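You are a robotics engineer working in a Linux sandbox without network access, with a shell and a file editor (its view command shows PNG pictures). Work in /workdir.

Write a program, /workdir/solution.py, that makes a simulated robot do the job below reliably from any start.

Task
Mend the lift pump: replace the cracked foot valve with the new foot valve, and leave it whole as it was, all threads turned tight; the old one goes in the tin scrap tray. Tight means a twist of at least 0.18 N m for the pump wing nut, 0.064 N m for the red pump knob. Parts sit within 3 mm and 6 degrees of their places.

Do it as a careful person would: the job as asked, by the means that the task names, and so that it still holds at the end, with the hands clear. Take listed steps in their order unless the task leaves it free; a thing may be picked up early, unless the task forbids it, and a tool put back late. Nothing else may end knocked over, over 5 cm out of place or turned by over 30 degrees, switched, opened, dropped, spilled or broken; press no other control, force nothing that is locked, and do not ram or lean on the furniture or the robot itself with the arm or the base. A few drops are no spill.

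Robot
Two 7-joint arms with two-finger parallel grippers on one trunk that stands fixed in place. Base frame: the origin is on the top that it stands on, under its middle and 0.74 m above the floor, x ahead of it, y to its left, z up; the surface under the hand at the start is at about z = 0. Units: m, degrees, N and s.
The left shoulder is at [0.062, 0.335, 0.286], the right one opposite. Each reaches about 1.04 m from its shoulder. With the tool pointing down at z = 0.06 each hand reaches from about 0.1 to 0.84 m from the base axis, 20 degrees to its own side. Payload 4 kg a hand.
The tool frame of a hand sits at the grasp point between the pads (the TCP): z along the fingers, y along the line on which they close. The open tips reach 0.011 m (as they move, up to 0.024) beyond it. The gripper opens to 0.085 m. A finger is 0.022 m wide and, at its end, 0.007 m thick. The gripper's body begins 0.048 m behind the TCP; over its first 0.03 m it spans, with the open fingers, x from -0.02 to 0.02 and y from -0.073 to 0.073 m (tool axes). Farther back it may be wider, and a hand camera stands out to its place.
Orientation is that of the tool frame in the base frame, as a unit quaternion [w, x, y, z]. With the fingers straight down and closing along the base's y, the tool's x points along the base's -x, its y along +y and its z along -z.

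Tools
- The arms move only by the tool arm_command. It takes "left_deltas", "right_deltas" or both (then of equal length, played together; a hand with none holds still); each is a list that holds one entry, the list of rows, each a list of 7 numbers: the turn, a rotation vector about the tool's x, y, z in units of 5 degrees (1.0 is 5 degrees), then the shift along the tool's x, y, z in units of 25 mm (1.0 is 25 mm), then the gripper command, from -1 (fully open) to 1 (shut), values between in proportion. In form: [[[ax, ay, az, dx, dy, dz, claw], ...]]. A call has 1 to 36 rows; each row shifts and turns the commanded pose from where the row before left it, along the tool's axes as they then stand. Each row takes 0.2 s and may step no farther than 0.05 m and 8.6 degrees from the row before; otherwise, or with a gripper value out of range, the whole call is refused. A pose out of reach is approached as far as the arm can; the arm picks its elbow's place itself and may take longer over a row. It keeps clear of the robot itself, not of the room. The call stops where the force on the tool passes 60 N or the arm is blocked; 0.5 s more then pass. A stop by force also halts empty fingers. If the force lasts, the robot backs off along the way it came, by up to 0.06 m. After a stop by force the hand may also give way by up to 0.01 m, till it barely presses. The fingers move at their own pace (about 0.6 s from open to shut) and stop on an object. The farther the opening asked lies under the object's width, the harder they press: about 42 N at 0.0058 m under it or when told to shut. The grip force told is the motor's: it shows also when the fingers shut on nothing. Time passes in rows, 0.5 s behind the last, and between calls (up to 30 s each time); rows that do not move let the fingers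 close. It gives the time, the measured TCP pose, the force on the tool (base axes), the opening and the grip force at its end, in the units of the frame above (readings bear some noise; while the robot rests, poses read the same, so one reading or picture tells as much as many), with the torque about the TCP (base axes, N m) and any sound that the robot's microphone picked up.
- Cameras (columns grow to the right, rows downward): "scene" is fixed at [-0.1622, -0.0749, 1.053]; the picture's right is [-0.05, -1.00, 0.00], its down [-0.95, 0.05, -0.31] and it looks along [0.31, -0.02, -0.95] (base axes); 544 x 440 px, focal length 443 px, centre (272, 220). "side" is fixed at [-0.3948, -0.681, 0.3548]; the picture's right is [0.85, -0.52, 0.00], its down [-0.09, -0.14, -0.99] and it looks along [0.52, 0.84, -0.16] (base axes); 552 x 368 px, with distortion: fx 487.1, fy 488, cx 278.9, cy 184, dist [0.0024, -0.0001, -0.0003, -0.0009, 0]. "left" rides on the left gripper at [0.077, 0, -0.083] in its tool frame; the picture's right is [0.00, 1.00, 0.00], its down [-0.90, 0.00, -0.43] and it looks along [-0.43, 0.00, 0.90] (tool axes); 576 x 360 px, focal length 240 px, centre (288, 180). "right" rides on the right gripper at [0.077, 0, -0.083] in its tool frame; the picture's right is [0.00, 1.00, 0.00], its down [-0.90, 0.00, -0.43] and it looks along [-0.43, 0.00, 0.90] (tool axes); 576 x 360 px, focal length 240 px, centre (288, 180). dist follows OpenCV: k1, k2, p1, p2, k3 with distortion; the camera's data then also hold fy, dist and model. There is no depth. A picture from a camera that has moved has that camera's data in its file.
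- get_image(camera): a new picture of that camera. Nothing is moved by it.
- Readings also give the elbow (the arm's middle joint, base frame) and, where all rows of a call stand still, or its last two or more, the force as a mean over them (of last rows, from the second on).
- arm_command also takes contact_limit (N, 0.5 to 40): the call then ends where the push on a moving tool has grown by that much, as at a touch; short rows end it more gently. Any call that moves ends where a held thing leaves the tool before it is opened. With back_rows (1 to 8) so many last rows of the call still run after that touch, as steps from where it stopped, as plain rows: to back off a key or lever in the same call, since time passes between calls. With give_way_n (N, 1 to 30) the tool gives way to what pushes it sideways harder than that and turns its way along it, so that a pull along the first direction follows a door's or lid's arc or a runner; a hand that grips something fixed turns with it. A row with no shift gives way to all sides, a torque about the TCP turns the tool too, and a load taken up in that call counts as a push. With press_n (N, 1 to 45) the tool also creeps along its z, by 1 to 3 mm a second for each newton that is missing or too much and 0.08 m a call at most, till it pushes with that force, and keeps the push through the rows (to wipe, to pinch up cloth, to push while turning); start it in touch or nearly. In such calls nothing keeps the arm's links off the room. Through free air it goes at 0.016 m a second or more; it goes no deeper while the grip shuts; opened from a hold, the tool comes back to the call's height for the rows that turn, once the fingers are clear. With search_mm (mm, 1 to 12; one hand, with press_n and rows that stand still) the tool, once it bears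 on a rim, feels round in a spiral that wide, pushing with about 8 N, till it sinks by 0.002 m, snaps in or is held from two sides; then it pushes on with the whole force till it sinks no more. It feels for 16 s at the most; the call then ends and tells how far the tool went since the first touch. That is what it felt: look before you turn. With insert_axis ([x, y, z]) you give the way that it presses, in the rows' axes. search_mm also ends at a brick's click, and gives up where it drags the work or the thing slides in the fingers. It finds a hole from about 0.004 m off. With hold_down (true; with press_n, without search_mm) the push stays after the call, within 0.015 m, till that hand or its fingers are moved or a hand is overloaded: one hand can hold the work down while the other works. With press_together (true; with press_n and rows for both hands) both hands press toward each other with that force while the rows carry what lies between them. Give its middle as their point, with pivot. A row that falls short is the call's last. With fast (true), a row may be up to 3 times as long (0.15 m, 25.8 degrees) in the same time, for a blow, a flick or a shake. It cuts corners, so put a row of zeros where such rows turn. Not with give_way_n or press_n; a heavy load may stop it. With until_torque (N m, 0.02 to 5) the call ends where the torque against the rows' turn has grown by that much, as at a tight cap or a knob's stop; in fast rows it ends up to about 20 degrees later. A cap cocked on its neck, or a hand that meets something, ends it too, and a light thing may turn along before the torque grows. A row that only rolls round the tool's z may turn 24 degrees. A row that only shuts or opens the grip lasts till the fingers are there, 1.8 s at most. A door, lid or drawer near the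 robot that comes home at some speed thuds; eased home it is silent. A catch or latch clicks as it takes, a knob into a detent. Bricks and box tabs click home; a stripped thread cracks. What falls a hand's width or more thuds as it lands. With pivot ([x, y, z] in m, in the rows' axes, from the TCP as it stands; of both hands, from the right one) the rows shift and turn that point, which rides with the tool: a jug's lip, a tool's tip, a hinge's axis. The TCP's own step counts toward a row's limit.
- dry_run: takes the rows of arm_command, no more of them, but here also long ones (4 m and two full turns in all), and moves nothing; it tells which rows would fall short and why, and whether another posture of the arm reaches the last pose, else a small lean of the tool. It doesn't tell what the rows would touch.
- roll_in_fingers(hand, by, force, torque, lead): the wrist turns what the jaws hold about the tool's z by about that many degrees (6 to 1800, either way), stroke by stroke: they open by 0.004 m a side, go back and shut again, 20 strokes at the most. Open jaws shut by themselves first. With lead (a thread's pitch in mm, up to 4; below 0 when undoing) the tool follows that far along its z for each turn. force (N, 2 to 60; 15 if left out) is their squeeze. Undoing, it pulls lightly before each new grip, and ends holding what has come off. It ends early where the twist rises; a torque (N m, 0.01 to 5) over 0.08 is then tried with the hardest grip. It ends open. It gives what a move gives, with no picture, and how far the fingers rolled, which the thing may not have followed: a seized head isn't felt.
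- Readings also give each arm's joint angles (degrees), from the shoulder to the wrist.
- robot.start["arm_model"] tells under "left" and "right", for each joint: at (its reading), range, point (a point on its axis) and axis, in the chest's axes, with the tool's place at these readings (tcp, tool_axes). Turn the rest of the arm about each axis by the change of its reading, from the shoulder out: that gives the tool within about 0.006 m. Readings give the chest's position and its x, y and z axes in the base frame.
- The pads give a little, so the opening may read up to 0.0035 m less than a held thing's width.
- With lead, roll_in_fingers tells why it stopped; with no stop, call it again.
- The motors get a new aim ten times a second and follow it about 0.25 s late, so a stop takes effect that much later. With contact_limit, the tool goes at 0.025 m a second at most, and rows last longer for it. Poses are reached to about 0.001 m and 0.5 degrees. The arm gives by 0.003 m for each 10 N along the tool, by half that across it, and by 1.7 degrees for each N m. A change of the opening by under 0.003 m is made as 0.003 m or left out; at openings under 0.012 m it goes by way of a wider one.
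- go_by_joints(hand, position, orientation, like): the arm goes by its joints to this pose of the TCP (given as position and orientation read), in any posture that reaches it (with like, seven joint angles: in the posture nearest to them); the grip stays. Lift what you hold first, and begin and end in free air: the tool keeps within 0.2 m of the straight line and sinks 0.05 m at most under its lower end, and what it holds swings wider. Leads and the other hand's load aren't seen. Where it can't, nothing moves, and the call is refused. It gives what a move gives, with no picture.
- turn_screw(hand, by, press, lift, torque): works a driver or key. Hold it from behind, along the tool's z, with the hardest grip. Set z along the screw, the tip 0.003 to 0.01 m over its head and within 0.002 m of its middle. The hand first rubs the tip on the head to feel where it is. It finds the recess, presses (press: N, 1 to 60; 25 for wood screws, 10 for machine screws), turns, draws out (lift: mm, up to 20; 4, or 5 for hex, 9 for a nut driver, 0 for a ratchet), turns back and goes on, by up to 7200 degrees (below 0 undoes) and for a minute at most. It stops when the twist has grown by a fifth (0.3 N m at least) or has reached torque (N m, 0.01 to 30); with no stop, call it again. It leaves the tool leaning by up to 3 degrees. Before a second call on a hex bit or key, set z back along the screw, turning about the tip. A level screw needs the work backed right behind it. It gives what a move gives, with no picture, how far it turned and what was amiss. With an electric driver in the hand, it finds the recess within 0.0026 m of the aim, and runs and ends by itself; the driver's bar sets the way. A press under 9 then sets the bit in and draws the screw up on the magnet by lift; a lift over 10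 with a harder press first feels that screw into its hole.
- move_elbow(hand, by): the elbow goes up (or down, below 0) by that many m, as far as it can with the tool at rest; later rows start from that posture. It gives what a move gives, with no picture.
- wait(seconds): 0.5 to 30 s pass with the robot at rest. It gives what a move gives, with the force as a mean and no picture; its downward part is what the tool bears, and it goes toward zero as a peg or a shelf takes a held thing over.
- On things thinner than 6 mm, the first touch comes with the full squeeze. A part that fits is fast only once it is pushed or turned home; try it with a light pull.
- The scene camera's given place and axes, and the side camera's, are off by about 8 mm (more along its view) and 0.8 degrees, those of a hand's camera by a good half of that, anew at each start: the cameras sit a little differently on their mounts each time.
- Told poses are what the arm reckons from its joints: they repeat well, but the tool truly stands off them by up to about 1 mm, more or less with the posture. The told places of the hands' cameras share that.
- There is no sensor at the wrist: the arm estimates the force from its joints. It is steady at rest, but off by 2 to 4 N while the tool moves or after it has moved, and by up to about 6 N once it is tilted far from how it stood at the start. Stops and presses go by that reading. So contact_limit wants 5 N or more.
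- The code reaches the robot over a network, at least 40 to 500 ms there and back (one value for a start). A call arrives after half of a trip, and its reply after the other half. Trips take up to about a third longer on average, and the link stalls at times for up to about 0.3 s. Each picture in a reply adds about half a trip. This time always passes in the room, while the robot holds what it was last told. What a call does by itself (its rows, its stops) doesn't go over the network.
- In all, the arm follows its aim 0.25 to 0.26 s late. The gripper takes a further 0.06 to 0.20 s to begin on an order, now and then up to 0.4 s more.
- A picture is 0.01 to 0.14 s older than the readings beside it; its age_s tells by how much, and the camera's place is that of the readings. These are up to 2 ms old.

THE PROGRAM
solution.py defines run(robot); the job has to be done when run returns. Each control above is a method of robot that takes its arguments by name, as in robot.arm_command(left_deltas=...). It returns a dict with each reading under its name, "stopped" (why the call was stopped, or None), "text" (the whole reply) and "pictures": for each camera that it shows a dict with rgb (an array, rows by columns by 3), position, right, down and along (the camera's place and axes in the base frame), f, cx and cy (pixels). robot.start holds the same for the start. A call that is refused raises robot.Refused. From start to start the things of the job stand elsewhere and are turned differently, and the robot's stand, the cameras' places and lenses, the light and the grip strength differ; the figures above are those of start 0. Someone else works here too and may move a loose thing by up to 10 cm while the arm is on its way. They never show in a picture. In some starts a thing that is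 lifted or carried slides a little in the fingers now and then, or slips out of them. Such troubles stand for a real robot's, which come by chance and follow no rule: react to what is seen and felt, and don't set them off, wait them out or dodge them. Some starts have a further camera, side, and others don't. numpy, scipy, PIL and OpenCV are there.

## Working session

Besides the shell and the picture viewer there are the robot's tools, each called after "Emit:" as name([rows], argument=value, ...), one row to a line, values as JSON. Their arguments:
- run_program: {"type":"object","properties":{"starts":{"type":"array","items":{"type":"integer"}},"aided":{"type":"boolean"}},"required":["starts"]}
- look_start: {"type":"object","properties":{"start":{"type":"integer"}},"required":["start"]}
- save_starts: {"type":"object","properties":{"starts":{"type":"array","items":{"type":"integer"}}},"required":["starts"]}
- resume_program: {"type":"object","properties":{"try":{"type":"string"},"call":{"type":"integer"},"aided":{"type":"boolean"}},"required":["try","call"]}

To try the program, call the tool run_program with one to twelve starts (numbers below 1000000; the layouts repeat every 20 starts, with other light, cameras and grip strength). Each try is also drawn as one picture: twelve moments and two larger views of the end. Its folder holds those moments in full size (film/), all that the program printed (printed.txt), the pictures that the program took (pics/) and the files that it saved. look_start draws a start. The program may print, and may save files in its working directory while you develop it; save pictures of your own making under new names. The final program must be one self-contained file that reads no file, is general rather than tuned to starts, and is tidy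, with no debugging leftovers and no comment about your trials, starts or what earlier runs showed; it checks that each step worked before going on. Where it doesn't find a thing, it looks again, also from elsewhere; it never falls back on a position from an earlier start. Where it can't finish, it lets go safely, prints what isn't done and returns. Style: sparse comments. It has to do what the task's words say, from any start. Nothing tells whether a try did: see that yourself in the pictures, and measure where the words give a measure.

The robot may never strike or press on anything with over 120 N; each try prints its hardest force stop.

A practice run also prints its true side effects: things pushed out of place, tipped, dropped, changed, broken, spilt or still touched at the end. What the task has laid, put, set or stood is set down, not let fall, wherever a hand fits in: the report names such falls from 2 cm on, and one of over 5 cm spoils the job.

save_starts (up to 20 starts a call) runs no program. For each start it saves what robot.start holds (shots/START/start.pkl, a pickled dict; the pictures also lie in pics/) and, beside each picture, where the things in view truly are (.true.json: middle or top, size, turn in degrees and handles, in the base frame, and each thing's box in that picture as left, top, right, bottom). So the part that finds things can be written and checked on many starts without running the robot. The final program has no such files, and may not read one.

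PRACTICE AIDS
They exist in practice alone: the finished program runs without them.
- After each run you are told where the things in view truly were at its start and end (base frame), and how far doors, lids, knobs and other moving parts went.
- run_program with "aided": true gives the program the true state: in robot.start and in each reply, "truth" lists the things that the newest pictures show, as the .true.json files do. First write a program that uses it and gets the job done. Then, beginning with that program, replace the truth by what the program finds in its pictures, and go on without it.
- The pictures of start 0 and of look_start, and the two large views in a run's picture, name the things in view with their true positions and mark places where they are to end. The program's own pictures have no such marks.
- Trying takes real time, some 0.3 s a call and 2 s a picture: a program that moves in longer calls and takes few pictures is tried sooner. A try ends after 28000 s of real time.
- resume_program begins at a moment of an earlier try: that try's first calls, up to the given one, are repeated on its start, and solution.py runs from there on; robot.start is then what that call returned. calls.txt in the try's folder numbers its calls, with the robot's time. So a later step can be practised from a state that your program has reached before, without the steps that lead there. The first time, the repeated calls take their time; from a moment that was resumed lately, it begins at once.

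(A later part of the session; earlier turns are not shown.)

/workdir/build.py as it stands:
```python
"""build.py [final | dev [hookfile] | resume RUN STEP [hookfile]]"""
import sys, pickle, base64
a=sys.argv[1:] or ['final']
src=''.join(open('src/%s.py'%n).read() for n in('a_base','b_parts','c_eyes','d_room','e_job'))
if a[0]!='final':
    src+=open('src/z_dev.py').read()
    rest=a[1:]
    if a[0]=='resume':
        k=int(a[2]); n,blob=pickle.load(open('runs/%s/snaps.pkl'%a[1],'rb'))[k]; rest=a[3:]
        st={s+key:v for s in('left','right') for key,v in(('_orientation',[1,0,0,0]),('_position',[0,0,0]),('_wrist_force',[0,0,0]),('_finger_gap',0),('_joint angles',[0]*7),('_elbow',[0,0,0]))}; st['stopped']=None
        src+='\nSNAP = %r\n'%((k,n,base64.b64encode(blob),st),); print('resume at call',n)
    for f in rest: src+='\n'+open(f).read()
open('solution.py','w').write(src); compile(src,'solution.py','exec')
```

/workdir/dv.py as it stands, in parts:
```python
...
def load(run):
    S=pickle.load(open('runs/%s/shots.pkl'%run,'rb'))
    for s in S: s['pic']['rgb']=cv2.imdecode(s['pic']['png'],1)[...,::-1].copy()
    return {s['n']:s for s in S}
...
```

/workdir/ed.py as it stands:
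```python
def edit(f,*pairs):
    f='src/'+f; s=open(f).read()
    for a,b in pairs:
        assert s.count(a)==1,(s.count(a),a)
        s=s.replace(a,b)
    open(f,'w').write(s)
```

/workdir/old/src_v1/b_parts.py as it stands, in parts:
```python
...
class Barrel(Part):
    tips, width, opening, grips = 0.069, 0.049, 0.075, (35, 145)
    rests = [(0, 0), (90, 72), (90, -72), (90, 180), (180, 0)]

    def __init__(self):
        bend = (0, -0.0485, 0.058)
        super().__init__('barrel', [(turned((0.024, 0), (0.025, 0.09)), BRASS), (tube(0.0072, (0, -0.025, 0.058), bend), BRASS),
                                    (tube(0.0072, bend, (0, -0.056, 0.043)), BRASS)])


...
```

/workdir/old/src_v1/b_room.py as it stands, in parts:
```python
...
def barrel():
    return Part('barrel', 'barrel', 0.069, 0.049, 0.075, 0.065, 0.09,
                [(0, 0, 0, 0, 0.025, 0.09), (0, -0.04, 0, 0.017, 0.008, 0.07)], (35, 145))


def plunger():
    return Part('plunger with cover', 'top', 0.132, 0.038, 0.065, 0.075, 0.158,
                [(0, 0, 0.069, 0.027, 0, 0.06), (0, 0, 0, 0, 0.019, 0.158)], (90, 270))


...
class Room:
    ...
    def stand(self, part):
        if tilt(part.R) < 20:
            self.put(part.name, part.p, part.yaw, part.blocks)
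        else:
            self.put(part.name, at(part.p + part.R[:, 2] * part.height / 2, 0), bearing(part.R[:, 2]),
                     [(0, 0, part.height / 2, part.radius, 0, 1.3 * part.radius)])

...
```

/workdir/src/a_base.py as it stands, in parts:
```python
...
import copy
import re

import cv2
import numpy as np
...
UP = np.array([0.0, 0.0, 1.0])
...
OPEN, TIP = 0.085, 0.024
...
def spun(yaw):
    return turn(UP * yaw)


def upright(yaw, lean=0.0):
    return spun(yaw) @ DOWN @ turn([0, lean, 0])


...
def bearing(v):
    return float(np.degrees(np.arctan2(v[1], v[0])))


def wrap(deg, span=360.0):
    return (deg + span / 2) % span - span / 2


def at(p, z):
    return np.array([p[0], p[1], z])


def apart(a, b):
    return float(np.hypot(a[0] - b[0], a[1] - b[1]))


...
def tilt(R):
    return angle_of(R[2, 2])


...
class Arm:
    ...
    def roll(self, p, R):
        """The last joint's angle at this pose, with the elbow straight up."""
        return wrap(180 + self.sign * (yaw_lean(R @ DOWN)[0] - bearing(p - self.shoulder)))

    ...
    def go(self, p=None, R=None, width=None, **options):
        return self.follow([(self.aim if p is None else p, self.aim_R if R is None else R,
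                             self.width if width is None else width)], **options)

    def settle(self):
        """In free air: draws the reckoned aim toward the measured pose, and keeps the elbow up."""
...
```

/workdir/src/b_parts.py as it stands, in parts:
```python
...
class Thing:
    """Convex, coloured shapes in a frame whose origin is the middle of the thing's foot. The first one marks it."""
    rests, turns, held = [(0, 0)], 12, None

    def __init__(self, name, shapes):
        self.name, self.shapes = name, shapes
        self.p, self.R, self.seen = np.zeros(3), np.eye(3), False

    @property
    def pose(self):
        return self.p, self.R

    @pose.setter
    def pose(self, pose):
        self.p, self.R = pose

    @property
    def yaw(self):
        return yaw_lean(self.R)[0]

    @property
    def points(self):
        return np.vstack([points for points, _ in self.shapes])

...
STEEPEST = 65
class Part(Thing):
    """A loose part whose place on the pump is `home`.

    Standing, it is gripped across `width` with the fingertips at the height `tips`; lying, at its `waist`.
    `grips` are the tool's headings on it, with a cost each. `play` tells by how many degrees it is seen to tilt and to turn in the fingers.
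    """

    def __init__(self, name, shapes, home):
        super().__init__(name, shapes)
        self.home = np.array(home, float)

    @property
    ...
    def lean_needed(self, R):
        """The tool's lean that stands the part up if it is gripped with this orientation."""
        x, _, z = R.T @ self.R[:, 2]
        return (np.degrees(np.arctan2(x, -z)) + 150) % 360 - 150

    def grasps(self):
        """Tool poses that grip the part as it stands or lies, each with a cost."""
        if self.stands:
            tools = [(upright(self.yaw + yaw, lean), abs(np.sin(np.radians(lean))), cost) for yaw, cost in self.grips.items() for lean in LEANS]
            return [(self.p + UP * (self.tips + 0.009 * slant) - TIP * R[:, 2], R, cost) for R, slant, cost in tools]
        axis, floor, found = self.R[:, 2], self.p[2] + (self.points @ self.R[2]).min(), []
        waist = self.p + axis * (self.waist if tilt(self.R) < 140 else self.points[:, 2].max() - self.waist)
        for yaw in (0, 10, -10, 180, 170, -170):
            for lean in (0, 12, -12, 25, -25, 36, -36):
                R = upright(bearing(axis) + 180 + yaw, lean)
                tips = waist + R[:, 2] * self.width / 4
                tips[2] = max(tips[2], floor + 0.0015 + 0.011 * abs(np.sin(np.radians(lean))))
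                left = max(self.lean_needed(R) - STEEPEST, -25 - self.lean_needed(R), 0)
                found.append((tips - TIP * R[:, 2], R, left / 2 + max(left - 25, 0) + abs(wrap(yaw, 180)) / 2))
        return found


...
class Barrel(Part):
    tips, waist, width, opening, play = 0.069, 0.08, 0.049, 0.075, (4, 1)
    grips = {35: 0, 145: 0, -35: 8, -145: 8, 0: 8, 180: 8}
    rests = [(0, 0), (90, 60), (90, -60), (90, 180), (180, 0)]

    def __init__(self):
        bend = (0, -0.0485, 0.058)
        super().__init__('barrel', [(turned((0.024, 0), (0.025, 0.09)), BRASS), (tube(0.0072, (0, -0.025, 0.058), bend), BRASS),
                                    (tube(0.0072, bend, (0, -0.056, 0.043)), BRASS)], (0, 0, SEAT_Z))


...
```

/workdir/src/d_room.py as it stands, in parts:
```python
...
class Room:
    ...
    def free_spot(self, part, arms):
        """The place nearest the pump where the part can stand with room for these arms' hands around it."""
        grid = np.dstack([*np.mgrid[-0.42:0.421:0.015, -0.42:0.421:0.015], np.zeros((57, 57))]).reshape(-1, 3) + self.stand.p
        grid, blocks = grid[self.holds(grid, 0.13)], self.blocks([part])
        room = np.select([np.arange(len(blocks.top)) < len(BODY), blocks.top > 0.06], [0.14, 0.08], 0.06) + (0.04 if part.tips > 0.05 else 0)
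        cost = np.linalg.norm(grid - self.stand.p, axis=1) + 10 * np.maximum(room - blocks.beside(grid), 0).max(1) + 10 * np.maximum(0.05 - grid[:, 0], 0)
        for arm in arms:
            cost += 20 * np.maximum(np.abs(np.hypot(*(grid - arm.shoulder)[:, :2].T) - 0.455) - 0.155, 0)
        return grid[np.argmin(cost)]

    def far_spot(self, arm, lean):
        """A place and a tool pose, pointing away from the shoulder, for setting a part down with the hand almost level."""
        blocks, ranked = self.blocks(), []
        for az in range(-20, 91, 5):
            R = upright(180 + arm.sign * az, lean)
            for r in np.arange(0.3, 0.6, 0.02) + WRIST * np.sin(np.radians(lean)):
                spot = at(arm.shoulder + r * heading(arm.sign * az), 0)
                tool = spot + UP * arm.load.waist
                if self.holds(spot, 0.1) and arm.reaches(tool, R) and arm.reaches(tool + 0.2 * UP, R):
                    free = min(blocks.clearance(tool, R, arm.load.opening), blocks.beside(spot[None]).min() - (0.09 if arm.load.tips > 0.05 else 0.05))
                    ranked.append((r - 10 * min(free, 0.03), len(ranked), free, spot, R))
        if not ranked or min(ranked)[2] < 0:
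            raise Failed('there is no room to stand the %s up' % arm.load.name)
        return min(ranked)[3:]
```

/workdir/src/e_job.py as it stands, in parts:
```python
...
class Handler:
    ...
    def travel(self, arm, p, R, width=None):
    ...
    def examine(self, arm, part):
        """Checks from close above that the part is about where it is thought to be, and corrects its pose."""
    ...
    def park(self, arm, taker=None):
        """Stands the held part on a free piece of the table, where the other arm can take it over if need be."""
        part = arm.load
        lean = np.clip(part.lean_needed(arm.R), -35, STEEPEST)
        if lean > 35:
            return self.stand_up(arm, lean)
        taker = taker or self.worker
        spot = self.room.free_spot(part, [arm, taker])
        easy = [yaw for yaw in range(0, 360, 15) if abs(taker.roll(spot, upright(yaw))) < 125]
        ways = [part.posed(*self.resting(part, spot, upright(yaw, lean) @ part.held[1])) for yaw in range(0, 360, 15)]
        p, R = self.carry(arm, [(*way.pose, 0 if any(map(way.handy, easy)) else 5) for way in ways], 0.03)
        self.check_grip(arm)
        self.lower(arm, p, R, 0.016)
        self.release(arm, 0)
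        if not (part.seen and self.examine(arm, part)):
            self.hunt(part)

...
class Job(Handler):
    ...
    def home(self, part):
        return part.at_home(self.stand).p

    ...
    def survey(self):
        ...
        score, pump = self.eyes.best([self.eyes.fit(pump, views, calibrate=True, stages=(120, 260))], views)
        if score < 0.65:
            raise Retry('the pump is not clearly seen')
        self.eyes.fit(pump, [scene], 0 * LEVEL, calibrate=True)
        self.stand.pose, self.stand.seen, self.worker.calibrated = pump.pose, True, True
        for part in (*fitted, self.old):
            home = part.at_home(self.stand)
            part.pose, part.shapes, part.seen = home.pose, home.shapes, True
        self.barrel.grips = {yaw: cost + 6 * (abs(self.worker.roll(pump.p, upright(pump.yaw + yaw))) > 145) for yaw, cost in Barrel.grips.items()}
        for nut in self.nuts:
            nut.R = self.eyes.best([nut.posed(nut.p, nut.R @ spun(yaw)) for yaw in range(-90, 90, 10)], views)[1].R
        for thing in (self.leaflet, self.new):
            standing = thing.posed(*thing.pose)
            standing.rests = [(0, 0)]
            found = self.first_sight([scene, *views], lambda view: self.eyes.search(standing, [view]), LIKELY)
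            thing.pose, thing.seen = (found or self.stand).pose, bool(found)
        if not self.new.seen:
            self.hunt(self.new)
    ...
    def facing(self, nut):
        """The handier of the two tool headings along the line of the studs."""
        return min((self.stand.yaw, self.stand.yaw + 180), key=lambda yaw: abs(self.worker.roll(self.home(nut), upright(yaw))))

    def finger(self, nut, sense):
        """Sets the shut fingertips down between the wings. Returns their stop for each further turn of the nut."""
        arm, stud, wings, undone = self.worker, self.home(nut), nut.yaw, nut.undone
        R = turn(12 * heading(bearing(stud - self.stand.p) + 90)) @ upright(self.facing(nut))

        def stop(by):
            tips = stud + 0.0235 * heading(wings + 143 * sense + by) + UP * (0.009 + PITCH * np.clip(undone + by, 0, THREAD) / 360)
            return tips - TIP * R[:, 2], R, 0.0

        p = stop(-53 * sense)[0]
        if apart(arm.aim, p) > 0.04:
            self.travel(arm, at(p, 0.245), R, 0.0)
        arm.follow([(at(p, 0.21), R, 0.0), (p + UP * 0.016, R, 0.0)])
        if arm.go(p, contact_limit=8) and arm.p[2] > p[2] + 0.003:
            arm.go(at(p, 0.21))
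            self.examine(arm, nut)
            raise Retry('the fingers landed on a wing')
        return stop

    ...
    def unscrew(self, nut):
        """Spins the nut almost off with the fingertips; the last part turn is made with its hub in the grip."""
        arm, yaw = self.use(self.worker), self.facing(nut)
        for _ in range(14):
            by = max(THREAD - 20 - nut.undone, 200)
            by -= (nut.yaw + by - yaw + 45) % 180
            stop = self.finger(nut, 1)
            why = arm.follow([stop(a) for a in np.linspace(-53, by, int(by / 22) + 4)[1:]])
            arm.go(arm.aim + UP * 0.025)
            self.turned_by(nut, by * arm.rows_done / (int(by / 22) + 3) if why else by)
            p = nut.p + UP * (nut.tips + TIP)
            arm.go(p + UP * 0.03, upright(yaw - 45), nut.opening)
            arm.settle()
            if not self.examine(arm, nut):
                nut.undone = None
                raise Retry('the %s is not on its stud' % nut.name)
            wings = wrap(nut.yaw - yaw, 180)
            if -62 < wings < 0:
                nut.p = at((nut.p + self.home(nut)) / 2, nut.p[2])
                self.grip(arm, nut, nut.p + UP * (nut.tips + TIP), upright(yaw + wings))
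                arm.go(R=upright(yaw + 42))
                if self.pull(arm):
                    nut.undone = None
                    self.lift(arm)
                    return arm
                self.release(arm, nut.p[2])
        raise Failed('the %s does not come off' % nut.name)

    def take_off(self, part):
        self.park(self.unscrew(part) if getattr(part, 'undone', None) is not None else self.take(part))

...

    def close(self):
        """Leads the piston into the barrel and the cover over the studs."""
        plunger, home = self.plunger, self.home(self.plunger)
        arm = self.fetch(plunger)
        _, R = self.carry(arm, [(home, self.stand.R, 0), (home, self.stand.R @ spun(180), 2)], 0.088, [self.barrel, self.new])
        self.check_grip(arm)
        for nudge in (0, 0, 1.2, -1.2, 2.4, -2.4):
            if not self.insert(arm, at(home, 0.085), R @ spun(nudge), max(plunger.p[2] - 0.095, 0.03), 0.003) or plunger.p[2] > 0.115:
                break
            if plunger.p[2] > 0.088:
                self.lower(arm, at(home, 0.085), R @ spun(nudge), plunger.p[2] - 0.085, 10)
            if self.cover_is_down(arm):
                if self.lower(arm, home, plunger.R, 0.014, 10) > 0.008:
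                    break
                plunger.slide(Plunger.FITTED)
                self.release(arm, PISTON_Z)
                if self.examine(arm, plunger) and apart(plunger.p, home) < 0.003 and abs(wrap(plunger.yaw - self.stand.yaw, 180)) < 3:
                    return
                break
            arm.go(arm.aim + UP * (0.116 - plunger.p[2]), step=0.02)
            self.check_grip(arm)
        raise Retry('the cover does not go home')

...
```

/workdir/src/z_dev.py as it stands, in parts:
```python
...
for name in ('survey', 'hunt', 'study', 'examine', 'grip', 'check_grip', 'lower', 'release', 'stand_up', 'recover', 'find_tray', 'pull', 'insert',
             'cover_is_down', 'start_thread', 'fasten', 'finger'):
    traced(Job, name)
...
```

View /workdir/v/a.png

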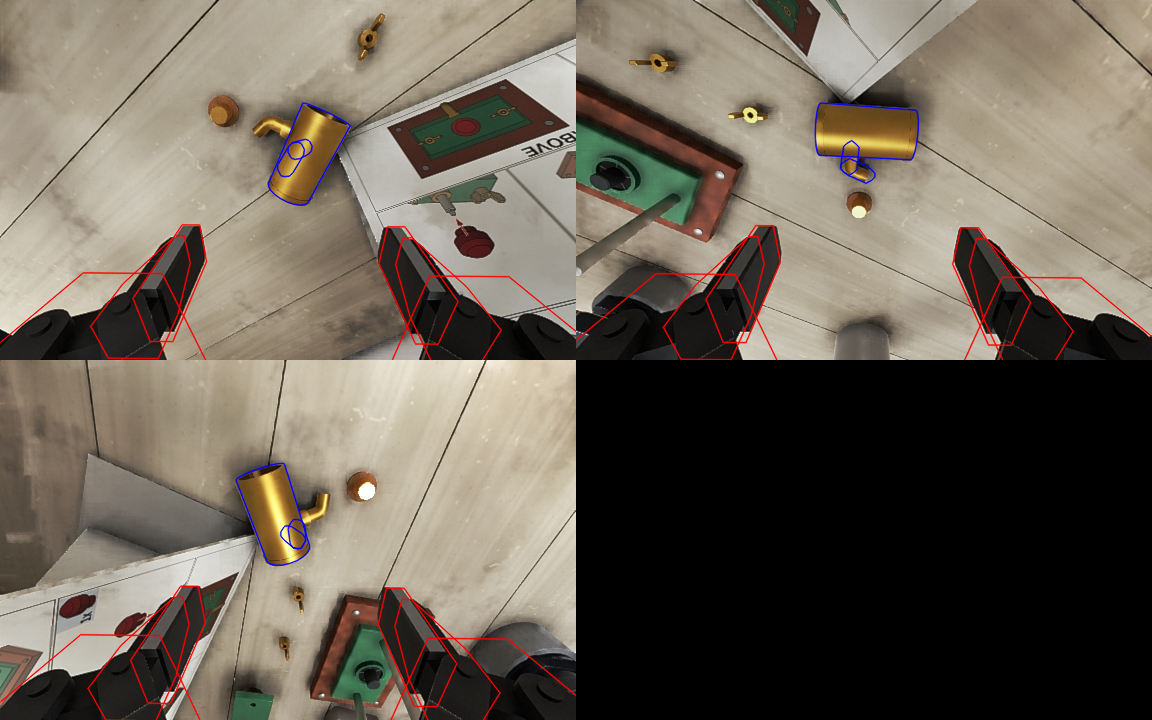

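```bash
cd /workdir; cat ed.py; cat > t11.py <<'E'
from ed import edit
edit('b_parts.py',
("rests = [(0, 0), (90, 60), (90, -60), (90, 180), (180, 0)]","rests = [(0, 0), (90, 72), (90, -72), (90, 180), (180, 0)]"),
("""        waist = self.p + axis * (self.waist if tilt(self.R) < 140 else self.points[:, 2].max() - self.waist)
        for yaw in (0, 10, -10, 180, 170, -170):
            for lean in (0, 12, -12, 25, -25, 36, -36):
                R = upright(bearing(axis) + 180 + yaw, lean)
                tips = waist + R[:, 2] * self.width / 4
                tips[2] = max(tips[2], floor + 0.0015 + 0.011 * abs(np.sin(np.radians(lean))))
                left = max(self.lean_needed(R) - STEEPEST, -25 - self.lean_needed(R), 0)
                found.append((tips - TIP * R[:, 2], R, left / 2 + max(left - 25, 0) + abs(wrap(yaw, 180)) / 2))
        return found
""","""        foot = self.points[:, 2].max() - self.waist
        places = [(foot, 0)] if tilt(self.R) > 140 else [(self.waist, 0), (foot, 40)] if self.tall else [(self.waist, 0)]
        for (along, cost), yaw, lean in product(places, (0, 10, -10, 180, 170, -170), (0, 12, -12, 25, -25, 36, -36)):
            R = upright(bearing(axis) + 180 + yaw, lean)
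            tips = self.p + axis * along + R[:, 2] * self.width / 4
            tips[2] = max(tips[2], floor + 0.0015 + 0.011 * abs(np.sin(np.radians(lean))))
            left = 0 if cost else max(self.lean_needed(R) - STEEPEST, -25 - self.lean_needed(R), 0)
            found.append((tips - TIP * R[:, 2], R, cost + left / 2 + max(left - 25, 0) + abs(wrap(yaw, 180)) / 2))
        return found
"""),
("""    @property
    def hover(self):""","""    @property
    def tall(self):
        return self.tips > 0.05

    @property
    def hover(self):"""),
("lying, at its `waist`.","lying, at its `waist`, or at its foot to get it out of a corner."),
)
edit('a_base.py',("import re\n","import re\nfrom itertools import product\n"))
edit('d_room.py',("(0.04 if part.tips > 0.05 else 0)","0.04 * part.tall"),("(0.09 if arm.load.tips > 0.05 else 0.05)","(0.09 if arm.load.tall else 0.05)"))
edit('e_job.py',
("""        lean = np.clip(part.lean_needed(arm.R), -35, STEEPEST)
""","""        by_foot = part.tall and tilt(part.R) < 140 and np.linalg.norm(arm.p - part.p) < 0.04
        lean = 0 if by_foot else np.clip(part.lean_needed(arm.R), -35, STEEPEST)
"""),
("""        self.barrel.grips = {yaw: cost + 6 * (abs(self.worker.roll(pump.p, upright(pump.yaw + yaw))) > 145) for yaw, cost in Barrel.grips.items()}
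""","""        for part in (self.barrel, self.plunger):
            part.grips = {yaw: cost + 6 * (abs(self.worker.roll(pump.p, upright(pump.yaw + yaw))) > 145) for yaw, cost in type(part).grips.items()}
"""),
("(home, self.stand.R @ spun(180), 2)]","(home, self.stand.R @ spun(180), 30)]"),
("""                if self.examine(arm, plunger) and apart(plunger.p, home) < 0.003 and abs(wrap(plunger.yaw - self.stand.yaw, 180)) < 3:
                    return
""","""                square = self.examine(arm, plunger) and apart(plunger.p, home) < 0.003 and abs(wrap(plunger.yaw - self.stand.yaw, 180)) < 3
                if square and all(self.press_cover(nut) for nut in self.nuts):
                    return
"""),
("""    def close(self):
""","""    def press_cover(self, nut):
        \"\"\"Presses on the cover on both sides of this nut's stud, where it may be cocked; returns whether it lies home there.\"\"\"
        arm, p = self.worker, self.home(nut) + UP * TIP
        self.travel(arm, p + UP * 0.03, upright(self.facing(nut)), 0.02)
        for limit in (8, 12, 12):
            arm.go(p - UP * 0.006, contact_limit=limit)
            down = arm.p[2] < p[2] + 0.002
            if down:
                break
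        arm.go(p + UP * 0.03)
        return down

    def close(self):
"""),
("""            arm.go(at(p, 0.21))
            self.examine(arm, nut)
            raise Retry""","""            arm.go(at(p, 0.21))
            self.look_at(nut)
            raise Retry"""),
("""    def finger(self, nut, sense):""","""    def look_at(self, nut):
        \"\"\"Examines a nut on its stud, with the fingers open and ready to grip it.\"\"\"
        arm = self.worker
        arm.go(nut.p + UP * (nut.tips + TIP + 0.03), upright(self.facing(nut) - 45), nut.opening)
        arm.settle()
        return self.examine(arm, nut)

    def finger(self, nut, sense):"""),
("""            p = nut.p + UP * (nut.tips + TIP)
            arm.go(p + UP * 0.03, upright(yaw - 45), nut.opening)
            arm.settle()
            if not self.examine(arm, nut):
""","""            if not self.look_at(nut):
"""),
("""            self.examine(arm, nut)
            self.take_off(nut)
""","""            self.look_at(nut)
            self.take_off(nut)
"""),
)
edit('z_dev.py',("'cover_is_down', ","'cover_is_down', 'press_cover', "))
E
python3 t11.py; cat mock.py | head -150
```

```text
def edit(f,*pairs):
    f='src/'+f; s=open(f).read()
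    for a,b in pairs:
        assert s.count(a)==1,(s.count(a),a)
        s=s.replace(a,b)
    open(f,'w').write(s)
import sys, json, pickle, numpy as np, io, contextlib, time, traceback, types, cv2
from scipy.spatial.transform import Rotation as Rot
S=types.ModuleType('S'); exec(compile(''.join(open('src/%s.py'%n).read() for n in('a_base','b_parts','c_eyes','d_room','e_job')),'v/sol.py','exec'),S.__dict__)
open('v/sol.py','w').write(''.join(open('src/%s.py'%n).read() for n in('a_base','b_parts','c_eyes','d_room','e_job')))
def layout(s):
    T={}
    for cam in ('scene','side','left','right'):
        for o in json.load(open('shots/%d/pics/000_%s.true.json'%(s,cam)))['things']:
            T.setdefault(o['name'],o); o.setdefault('centre',o.get('top'))
    return T
COL=[(50,105,70),(125,45,40),(170,125,45),(22,22,22),(130,123,108),(70,68,64),(215,210,190)]
class Refused(Exception): pass
class Mock:
    Refused=Refused
    def __init__(s,n,trouble=''):
        s.start=pickle.load(open('shots/%d/start.pkl'%(n%20),'rb')); L=layout(n%20); s.t=0; s.notes=[]; s.pics=s.calls=0; s.rng=np.random.default_rng(n); s.trouble=trouble; s.ev=[]
        s.A={k:dict(p=np.array(s.start[k+'_position']),R=S.DOWN.copy(),w=.085,gap=.085,hold=None,F=np.zeros(3)) for k in('left','right')}
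        s.stand,s.tray,s.leaf=S.Stand(),S.Tray(),S.Leaflet()
        for t,nm in((s.stand,'pump cover'),(s.tray,'tin scrap tray'),(s.leaf,'leaflet')): t.pose=S.at(L[nm]['centre'],0),S.spun(L[nm]['yaw'])
        s.O=[t.at_home(s.stand) for t in(S.Nut('n1',.056),S.Nut('n2',-.056),S.Plunger(),S.Barrel(),S.Valve('old',S.BLACK),S.Valve('new',S.BRASS))]
        s.O[5].p=S.at(L['new foot valve']['centre'],0); s.mount={k:s.rng.normal(0,1,6)*[.003,.003,.008,.3,.3,.3] for k in('scene','left','right')}
        s.grips=0; s.drop=s.rng.integers(1,13) if 'd' in trouble else 0; s.move=s.rng.integers(5,12) if 'm' in trouble else -1; s.fuse=None
        s.start.update(s.rep())
    def note(s,t):
        if not any(n.split(' t')[0]==t for n in s.notes): s.notes.append(t+' t%.0f'%s.t)
    def rep(s,why=None):
        r=dict(stopped=why,time_s=s.t,text=''); s.calls+=1
        for k,a in s.A.items():
            x,y,z,w=Rot.from_matrix(a['R']).as_quat(); sg=1 if k=='right' else -1
            j7=S.wrap(180+sg*(S.yaw_lean(a['R']@S.DOWN)[0]-S.bearing(a['p']-np.array([.062,-.335*sg,0]))))
            r.update({k+'_position':list(a['p']),k+'_orientation':[w,x,y,z],k+'_wrist_force':list(a['F']),k+'_finger_gap':a['gap'],k+'_joint angles':[0]*6+[j7],k+'_elbow':[0,0,1]})
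        return r
    def reach(s,k):
        a=s.A[k]; d=np.linalg.norm(a['p']-.3095*a['R'][:,2]-np.array([.062,.335 if k=='left' else -.335,.286]))
        if not .243<d<.73: s.note('reach %s'%k)
    def hit(s,k):
        a=s.A[k]; tip=a['p']+a['R'][:,2]*.024
        for t in [s.stand,s.tray,s.leaf,*s.O,None]:
            if t is not None and (t is a['hold'] or (isinstance(t,S.Part) and S.apart(t.p+t.R[:,2]*t.waist,tip)<.035) or (t is s.stand and S.apart(t.p,tip)<.1) or (t is s.O[2] and S.apart(t.p,tip)<.1)): continue
            B=S.Blocks(t.bulk() if t else S.BODY); lv,ab,_=B.gaps(a['p'],a['R'],[a['gap']],a['hold'])
            if np.maximum(lv,ab).min()<-.006: s.note('hit %s %s'%(k[0],t.name if t else 'body'))
    def go_by_joints(s,hand,position,orientation,like):
        w,x,y,z=orientation; a=s.A[hand]; a.update(p=np.array(position),R=Rot.from_quat([x,y,z,w]).as_matrix()); s.t+=3.5; s.reach(hand); s.hit(hand)
        if a['hold']: a['hold'].pose=a['hold'].pose_in(a['p'],a['R'])
        return s.rep()
    def wait(s,seconds): s.t+=seconds; return s.rep()
    def dry_run(s,**k): s.calls+=1; return {}
    def get_image(s,camera):
        s.pics+=1; pic=dict(s.start['pictures'][camera])
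        if camera!='scene':
            a=s.A[camera]; al=np.array([-.43,0,.903]); pic.update(position=a['p']+a['R']@[.077,0,-.083],right=a['R'][:,1],down=a['R']@np.cross(al,[0,1,0]),along=a['R']@al)
        v=S.View.__new__(S.View); v.focal=np.array([pic['f']]*2); v.middle=np.array([pic['cx'],pic['cy']]); v.mount=s.mount[camera]
        v.told=np.array(pic['position'],float),np.array([pic[k] for k in('right','down','along')],float).T
        h,w=pic['rgb'].shape[:2]; im=np.empty((h*2,w*2,3),np.uint8); im[:]=(175,165,140); tb=s.tray.bulk(); eye,ax=v.frame()
        sh=[(s.leaf.p+s.leaf.patch(-210,210,-165,165)@s.leaf.R.T,6)]+s.leaf.placed()[:-1]+sorted([(tb[4],4)]+[(q,5) for q in tb[:4]]+[x for t in[s.stand,*s.O] for x in t.placed()],key=lambda x:x[0][:,2].max())
        if camera!='scene': sh+=[(a['p']+q@a['R'].T,3) for q in S.fingers(a['gap'])]
        for q,c in sh:
            if ((q-eye)@ax[:,2]).max()>.01: cv2.fillConvexPoly(im,cv2.convexHull(np.round(np.clip(v.project(q)*2-.5,-3e4,3e4)*8).astype(np.int32)),COL[c],cv2.LINE_8,3)
        pic['rgb']=s.last=cv2.resize(im,(w,h),interpolation=cv2.INTER_AREA); return dict(pictures={camera:pic})
    def floor(s,o):
        if o.name[0]=='n' and o.name!='new':
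            for x in(.056,-.056):
                d=S.apart(o.p,s.stand.p+x*s.stand.R[:,0])
                if d<.008 and o.p[2]>.14: return .148 if d<.0012 else .15
        if S.apart(o.p,s.stand.p)<.008: return (.052 if o.name=='plunger' else .03) if S.apart(o.p,s.stand.p)<.002 else (.12 if o.name=='plunger' else .034)
        q=np.abs((o.p-s.stand.p)@s.stand.R); 
        if q[0]<.1 and q[1]<.06: return .03 if q[0]<.07 and q[1]<.035 else .018
        return .004 if S.apart(o.p,s.tray.p)<.04 else 0
    def rest(s,o,R=None):
        if R is None: R=S.spun(o.yaw) if S.tilt(o.R)<40 else S.spun(S.bearing(o.R[:,2])+90)@S.turn([{'n1':117,'n2':117,'old':112,'new':112}.get(o.name,90),0,0])@S.spun(60 if o.name=='barrel' else 0)
        o.R=R; o.p=S.at(o.p,s.floor(o)-(o.points@R[2]).min()); o.held=None
    def free(s,o,r):
        for _ in range(200):
            p=o.p+r*S.heading(s.rng.uniform(0,360))*s.rng.uniform(.5,1); r*=1.01
            if S.Blocks(S.BODY+[q for t in[s.stand,s.tray,s.leaf,*s.O] if t is not o for q in t.bulk()]).beside(p[None]).min()>(.13 if o.name in('plunger','barrel') else .06 if o is s.tray else .03) and p[0]>.03: return p
        return o.p
    def arm_command(s,left_deltas=None,right_deltas=None,**o):
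        k='left' if left_deltas else 'right'; rows=(left_deltas or right_deltas)[0]; a=s.A[k]; s.t+=.7
        assert 1<=len(rows)<=36
        if 'search_mm' in o:
            h=a['hold']; tg=min([s.stand.p+x*s.stand.R[:,0] for x in(0,.056,-.056)],key=lambda p:S.apart(p,h.p)); s.t+=5; s.ev.append('search')
            if S.apart(tg,h.p)>.0045: return s.rep()
            p=h.p; h.p=S.at(tg,p[2]); h.p[2]=max(s.floor(h),p[2]-.04); a['p']=a['p']+h.p-p; return s.rep('stopped in row 2: it sank and bears again')
        for i,r in enumerate(rows):
            rv=np.array(r[:3])*5; d=np.array(r[3:6])*.025
            assert np.linalg.norm(d)<=.05 and abs(r[6])<=1 and np.linalg.norm(rv)<=8.6,r
            s.t+=max(.2,np.linalg.norm(d)/.025 if 'contact_limit' in o else 0); R0=a['R']; t0=a['p']+R0[:,2]*.024
            a['p']=a.pop('cmd',a['p'])+a['R']@d; a['R']=a['R']@S.turn(rv); a['w']=(1-r[6])*.085/2; s.reach(k); s.hit(k); tip=a['p']+a['R'][:,2]*.024; a['F']=np.zeros(3)
            if a['hold'] and a['w']>a['gap']:
                h=a['hold']; a['hold']=None; z=h.p[2]+(h.points@h.R[2]).min()
                if getattr(h,'undone',None) is None: s.rest(h)
                h.held=None
                if z-h.p[2]>.006: s.note('fell %s'%h.name)
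                if h.name=='plunger' and h.p[2]>.04: h.slide(.09)
                s.fuse=None
            if not a['hold']:
                for h in s.O:
                    wd=h.width if h.stands else .038 if h.name in('n1','n2') else h.width
                    if a['w']<wd<a['gap'] and (np.linalg.norm(h.p+S.UP*h.tips-tip)<.008 if h.stands else min(np.linalg.norm(h.p+h.R[:,2]*z-tip) for z in(h.waist,h.points[:,2].max()-h.waist))<.008+h.width/4):
                        if getattr(h,'undone',None) is None: h.p=h.p+a['R'][:,1]*((tip-h.p-h.R[:,2]*(h.tips if h.stands else h.waist))@a['R'][:,1])
                        h.held=a['R'].T@(h.p-a['p']),a['R'].T@h.R; a['hold']=h; a['gap']=wd; s.t+=.5; s.grips+=1; s.fuse=s.rng.integers(4,14) if s.grips==s.drop else None; break
                else: a['gap']=a['w']
                if s.move==s.grips and not a['hold'] and a['p'][2]>.12:
                    c=[h for h in(s.tray,*s.O) if h.p[2]<.002 and not(h is s.tray and s.O[4].p[2]<.01)] or [s.leaf]; h=c[s.rng.integers(len(c))]; h.p=S.at(s.free(h,.1),0); h.R=S.spun(s.rng.uniform(-30,30))@h.R; s.move=-1; s.ev.append("moved "+h.name+str(np.round((h.p-s.stand.p)@s.stand.R,2)))
                for h in s.O[:2]:
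                    if h.undone is not None and a['w']<.002 and .018<S.apart(tip,h.p)<.029 and tip[2]<h.p[2]+.02:
                        da=S.wrap(S.bearing(tip-h.p)-S.bearing(t0-h.p)); gap=(np.sign(da)*(h.yaw-S.bearing(tip-h.p))+40)%180-40
                        if gap<33 and abs(da)>.5: h.R=S.spun(np.sign(da)*(33-gap))@h.R; h.undone+=np.sign(da)*(33-gap); h.p=S.at(h.p,.142+max(h.undone,0)/360e3)
                        if gap<34 and h.undone<12: a['F']=S.heading(S.bearing(tip-h.p)+90)*(12-h.undone)*.7
            h=a['hold']
            if h:
                p,R=h.pose_in(a['p'],a['R']); why=None
                if h.name=='plunger' and S.tilt(R)<30: h.slide(max(.049,.142-p[2]) if S.apart(p,s.stand.p)<.01 else .049)
                if h.name in('n1','n2'):
                    da=S.wrap(S.yaw_lean(R)[0]-h.yaw)
                    if h.undone is not None:
                        h.undone+=da
                        if h.undone>2160: h.undone=None
                        else: a['cmd']=a['p']; a['p']=a['p']+S.UP*(h.p[2]-p[2]); p[2]=h.p[2]
                    elif da<-1 and .14<p[2]<.1487 and abs(S.apart(p,s.stand.p)-.056)<.002: h.undone=2160+da
                h.pose=p,R; low=p[2]+(h.points@R[2]).min(); f=s.floor(h)
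                if low<f-1e-4 and 'contact_limit' in o:
                    a['p']=a['p']+S.UP*(f-low); h.p=p+S.UP*(f-low); return s.rep("stopped in row %d: on the row's line"%(i+1))
                if low<f-.004: s.note('rammed %s'%h.name)
                if low>f+.015 and getattr(h,'undone',None) is None:
                    if 's' in s.trouble and s.rng.random()<.02:
                        T=S.turn([0,s.rng.normal(0,3),0]); c=np.array([0,0,.017]); h.held=c+T@(h.held[0]-c)+[s.rng.normal(0,.002),0,s.rng.uniform(0,.003)],T@h.held[1]; s.ev.append('slid')
                    if s.fuse is not None:
                        s.fuse-=1
                        if s.fuse<0:
                            s.fuse=None; a['hold']=None; a['gap']=0; h.p=s.free(h,.06); w=h.ways(); w=w[s.rng.integers(len(w))]; h.shapes=w.shapes; s.rest(h,S.spun(s.rng.uniform(0,360))@w.R); s.ev.append('drop %s %d'%(h.name,S.tilt(h.R)))
                            return s.rep('stopped in row %d: the held thing left the tool'%(i+1))
        return s.rep()
    def verdict(s):
        bad=[o.name for o in s.O[:4]+[s.O[5]] if np.linalg.norm(o.p-o.at_home(s.stand).p)>.003 and not(o.name in('n1','n2') and abs(S.apart(o.p,s.stand.p)-.056)<.003)]
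        bad+=[o.name+' loose' for o in s.O[:2] if o.undone is None or o.undone>-8]+(['old'] if S.apart(s.O[4].p,s.tray.p)>.035 else [])
        return 'OK' if not bad else str(bad)
def one(a):
    n,tr,verbose=a; cv2.setNumThreads(1); m=Mock(n,tr); out=io.StringIO(); t=time.time()
    try:
        with contextlib.redirect_stdout(sys.stdout if verbose else out): S.run(m)
    except Exception as e: out.write(''.join(traceback.format_exc().splitlines(True)[-7:]))
    if verbose: cv2.imwrite('v/a.png',m.last[...,::-1])
    print(n,m.verdict(),'t%.0f'%m.t,'p%d c%d g%d'%(m.pics,m.calls,m.grips),'%.0fs'%(time.time()-t),m.notes[:4] or '',[e for e in m.ev if e not in('slid','search')] or '',out.getvalue()[-1500:].replace('The pump is mended.\n','').replace('Trying again: ','').replace('\n',' | ')[:520].split('Not done')[0],flush=True)
if __name__=='__main__':
    from multiprocessing import Pool
    ns=list(eval(sys.argv[1])); tr=sys.argv[2] if len(sys.argv)>2 else ''
    with Pool(2) as P: P.map(one,[(n,tr,len(ns)==1) for n in ns],1)
```

```bash
cd /workdir; python3 - <<'E'
from ed import edit
edit('e_job.py',("for limit in (8, 12, 12):","for limit in (10, 20, 35):"))
E
sed -i "s/S.spun(60 if o.name=='barrel' else 0)/S.spun(72 if o.name=='barrel' else 0)/" mock.py
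export OMP_NUM_THREADS=1 OPENBLAS_NUM_THREADS=1; nproc; time python3 mock.py "range(20)"
```

```text
1
0 OK t392 p34 c200 g10 7s   
1 OK t400 p34 c202 g10 7s   
2 OK t399 p34 c202 g10 7s   
3 OK t408 p37 c214 g11 8s   
4 OK t401 p34 c202 g10 7s   
5 OK t447 p40 c228 g11 8s   
6 OK t416 p37 c214 g11 8s   
7 OK t391 p34 c202 g10 7s   
8 OK t415 p37 c214 g11 9s   
9 OK t410 p37 c214 g11 9s   
11 OK t420 p37 c214 g11 9s   
10 OK t387 p34 c202 g10 14s   
12 OK t416 p37 c214 g11 9s   
13 OK t459 p40 c228 g11 9s   
14 OK t410 p37 c214 g11 9s   
15 OK t420 p37 c214 g11 9s   
16 OK t452 p40 c228 g11 10s   
17 OK t404 p34 c202 g10 8s   
18 OK t393 p34 c202 g10 8s   
19 OK t398 p34 c202 g10 8s   
real	1m28.846s
user	2m43.866s
sys	0m5.795s
```

```bash
cd /workdir; python3 build.py dev
```

```text
(no output)
```

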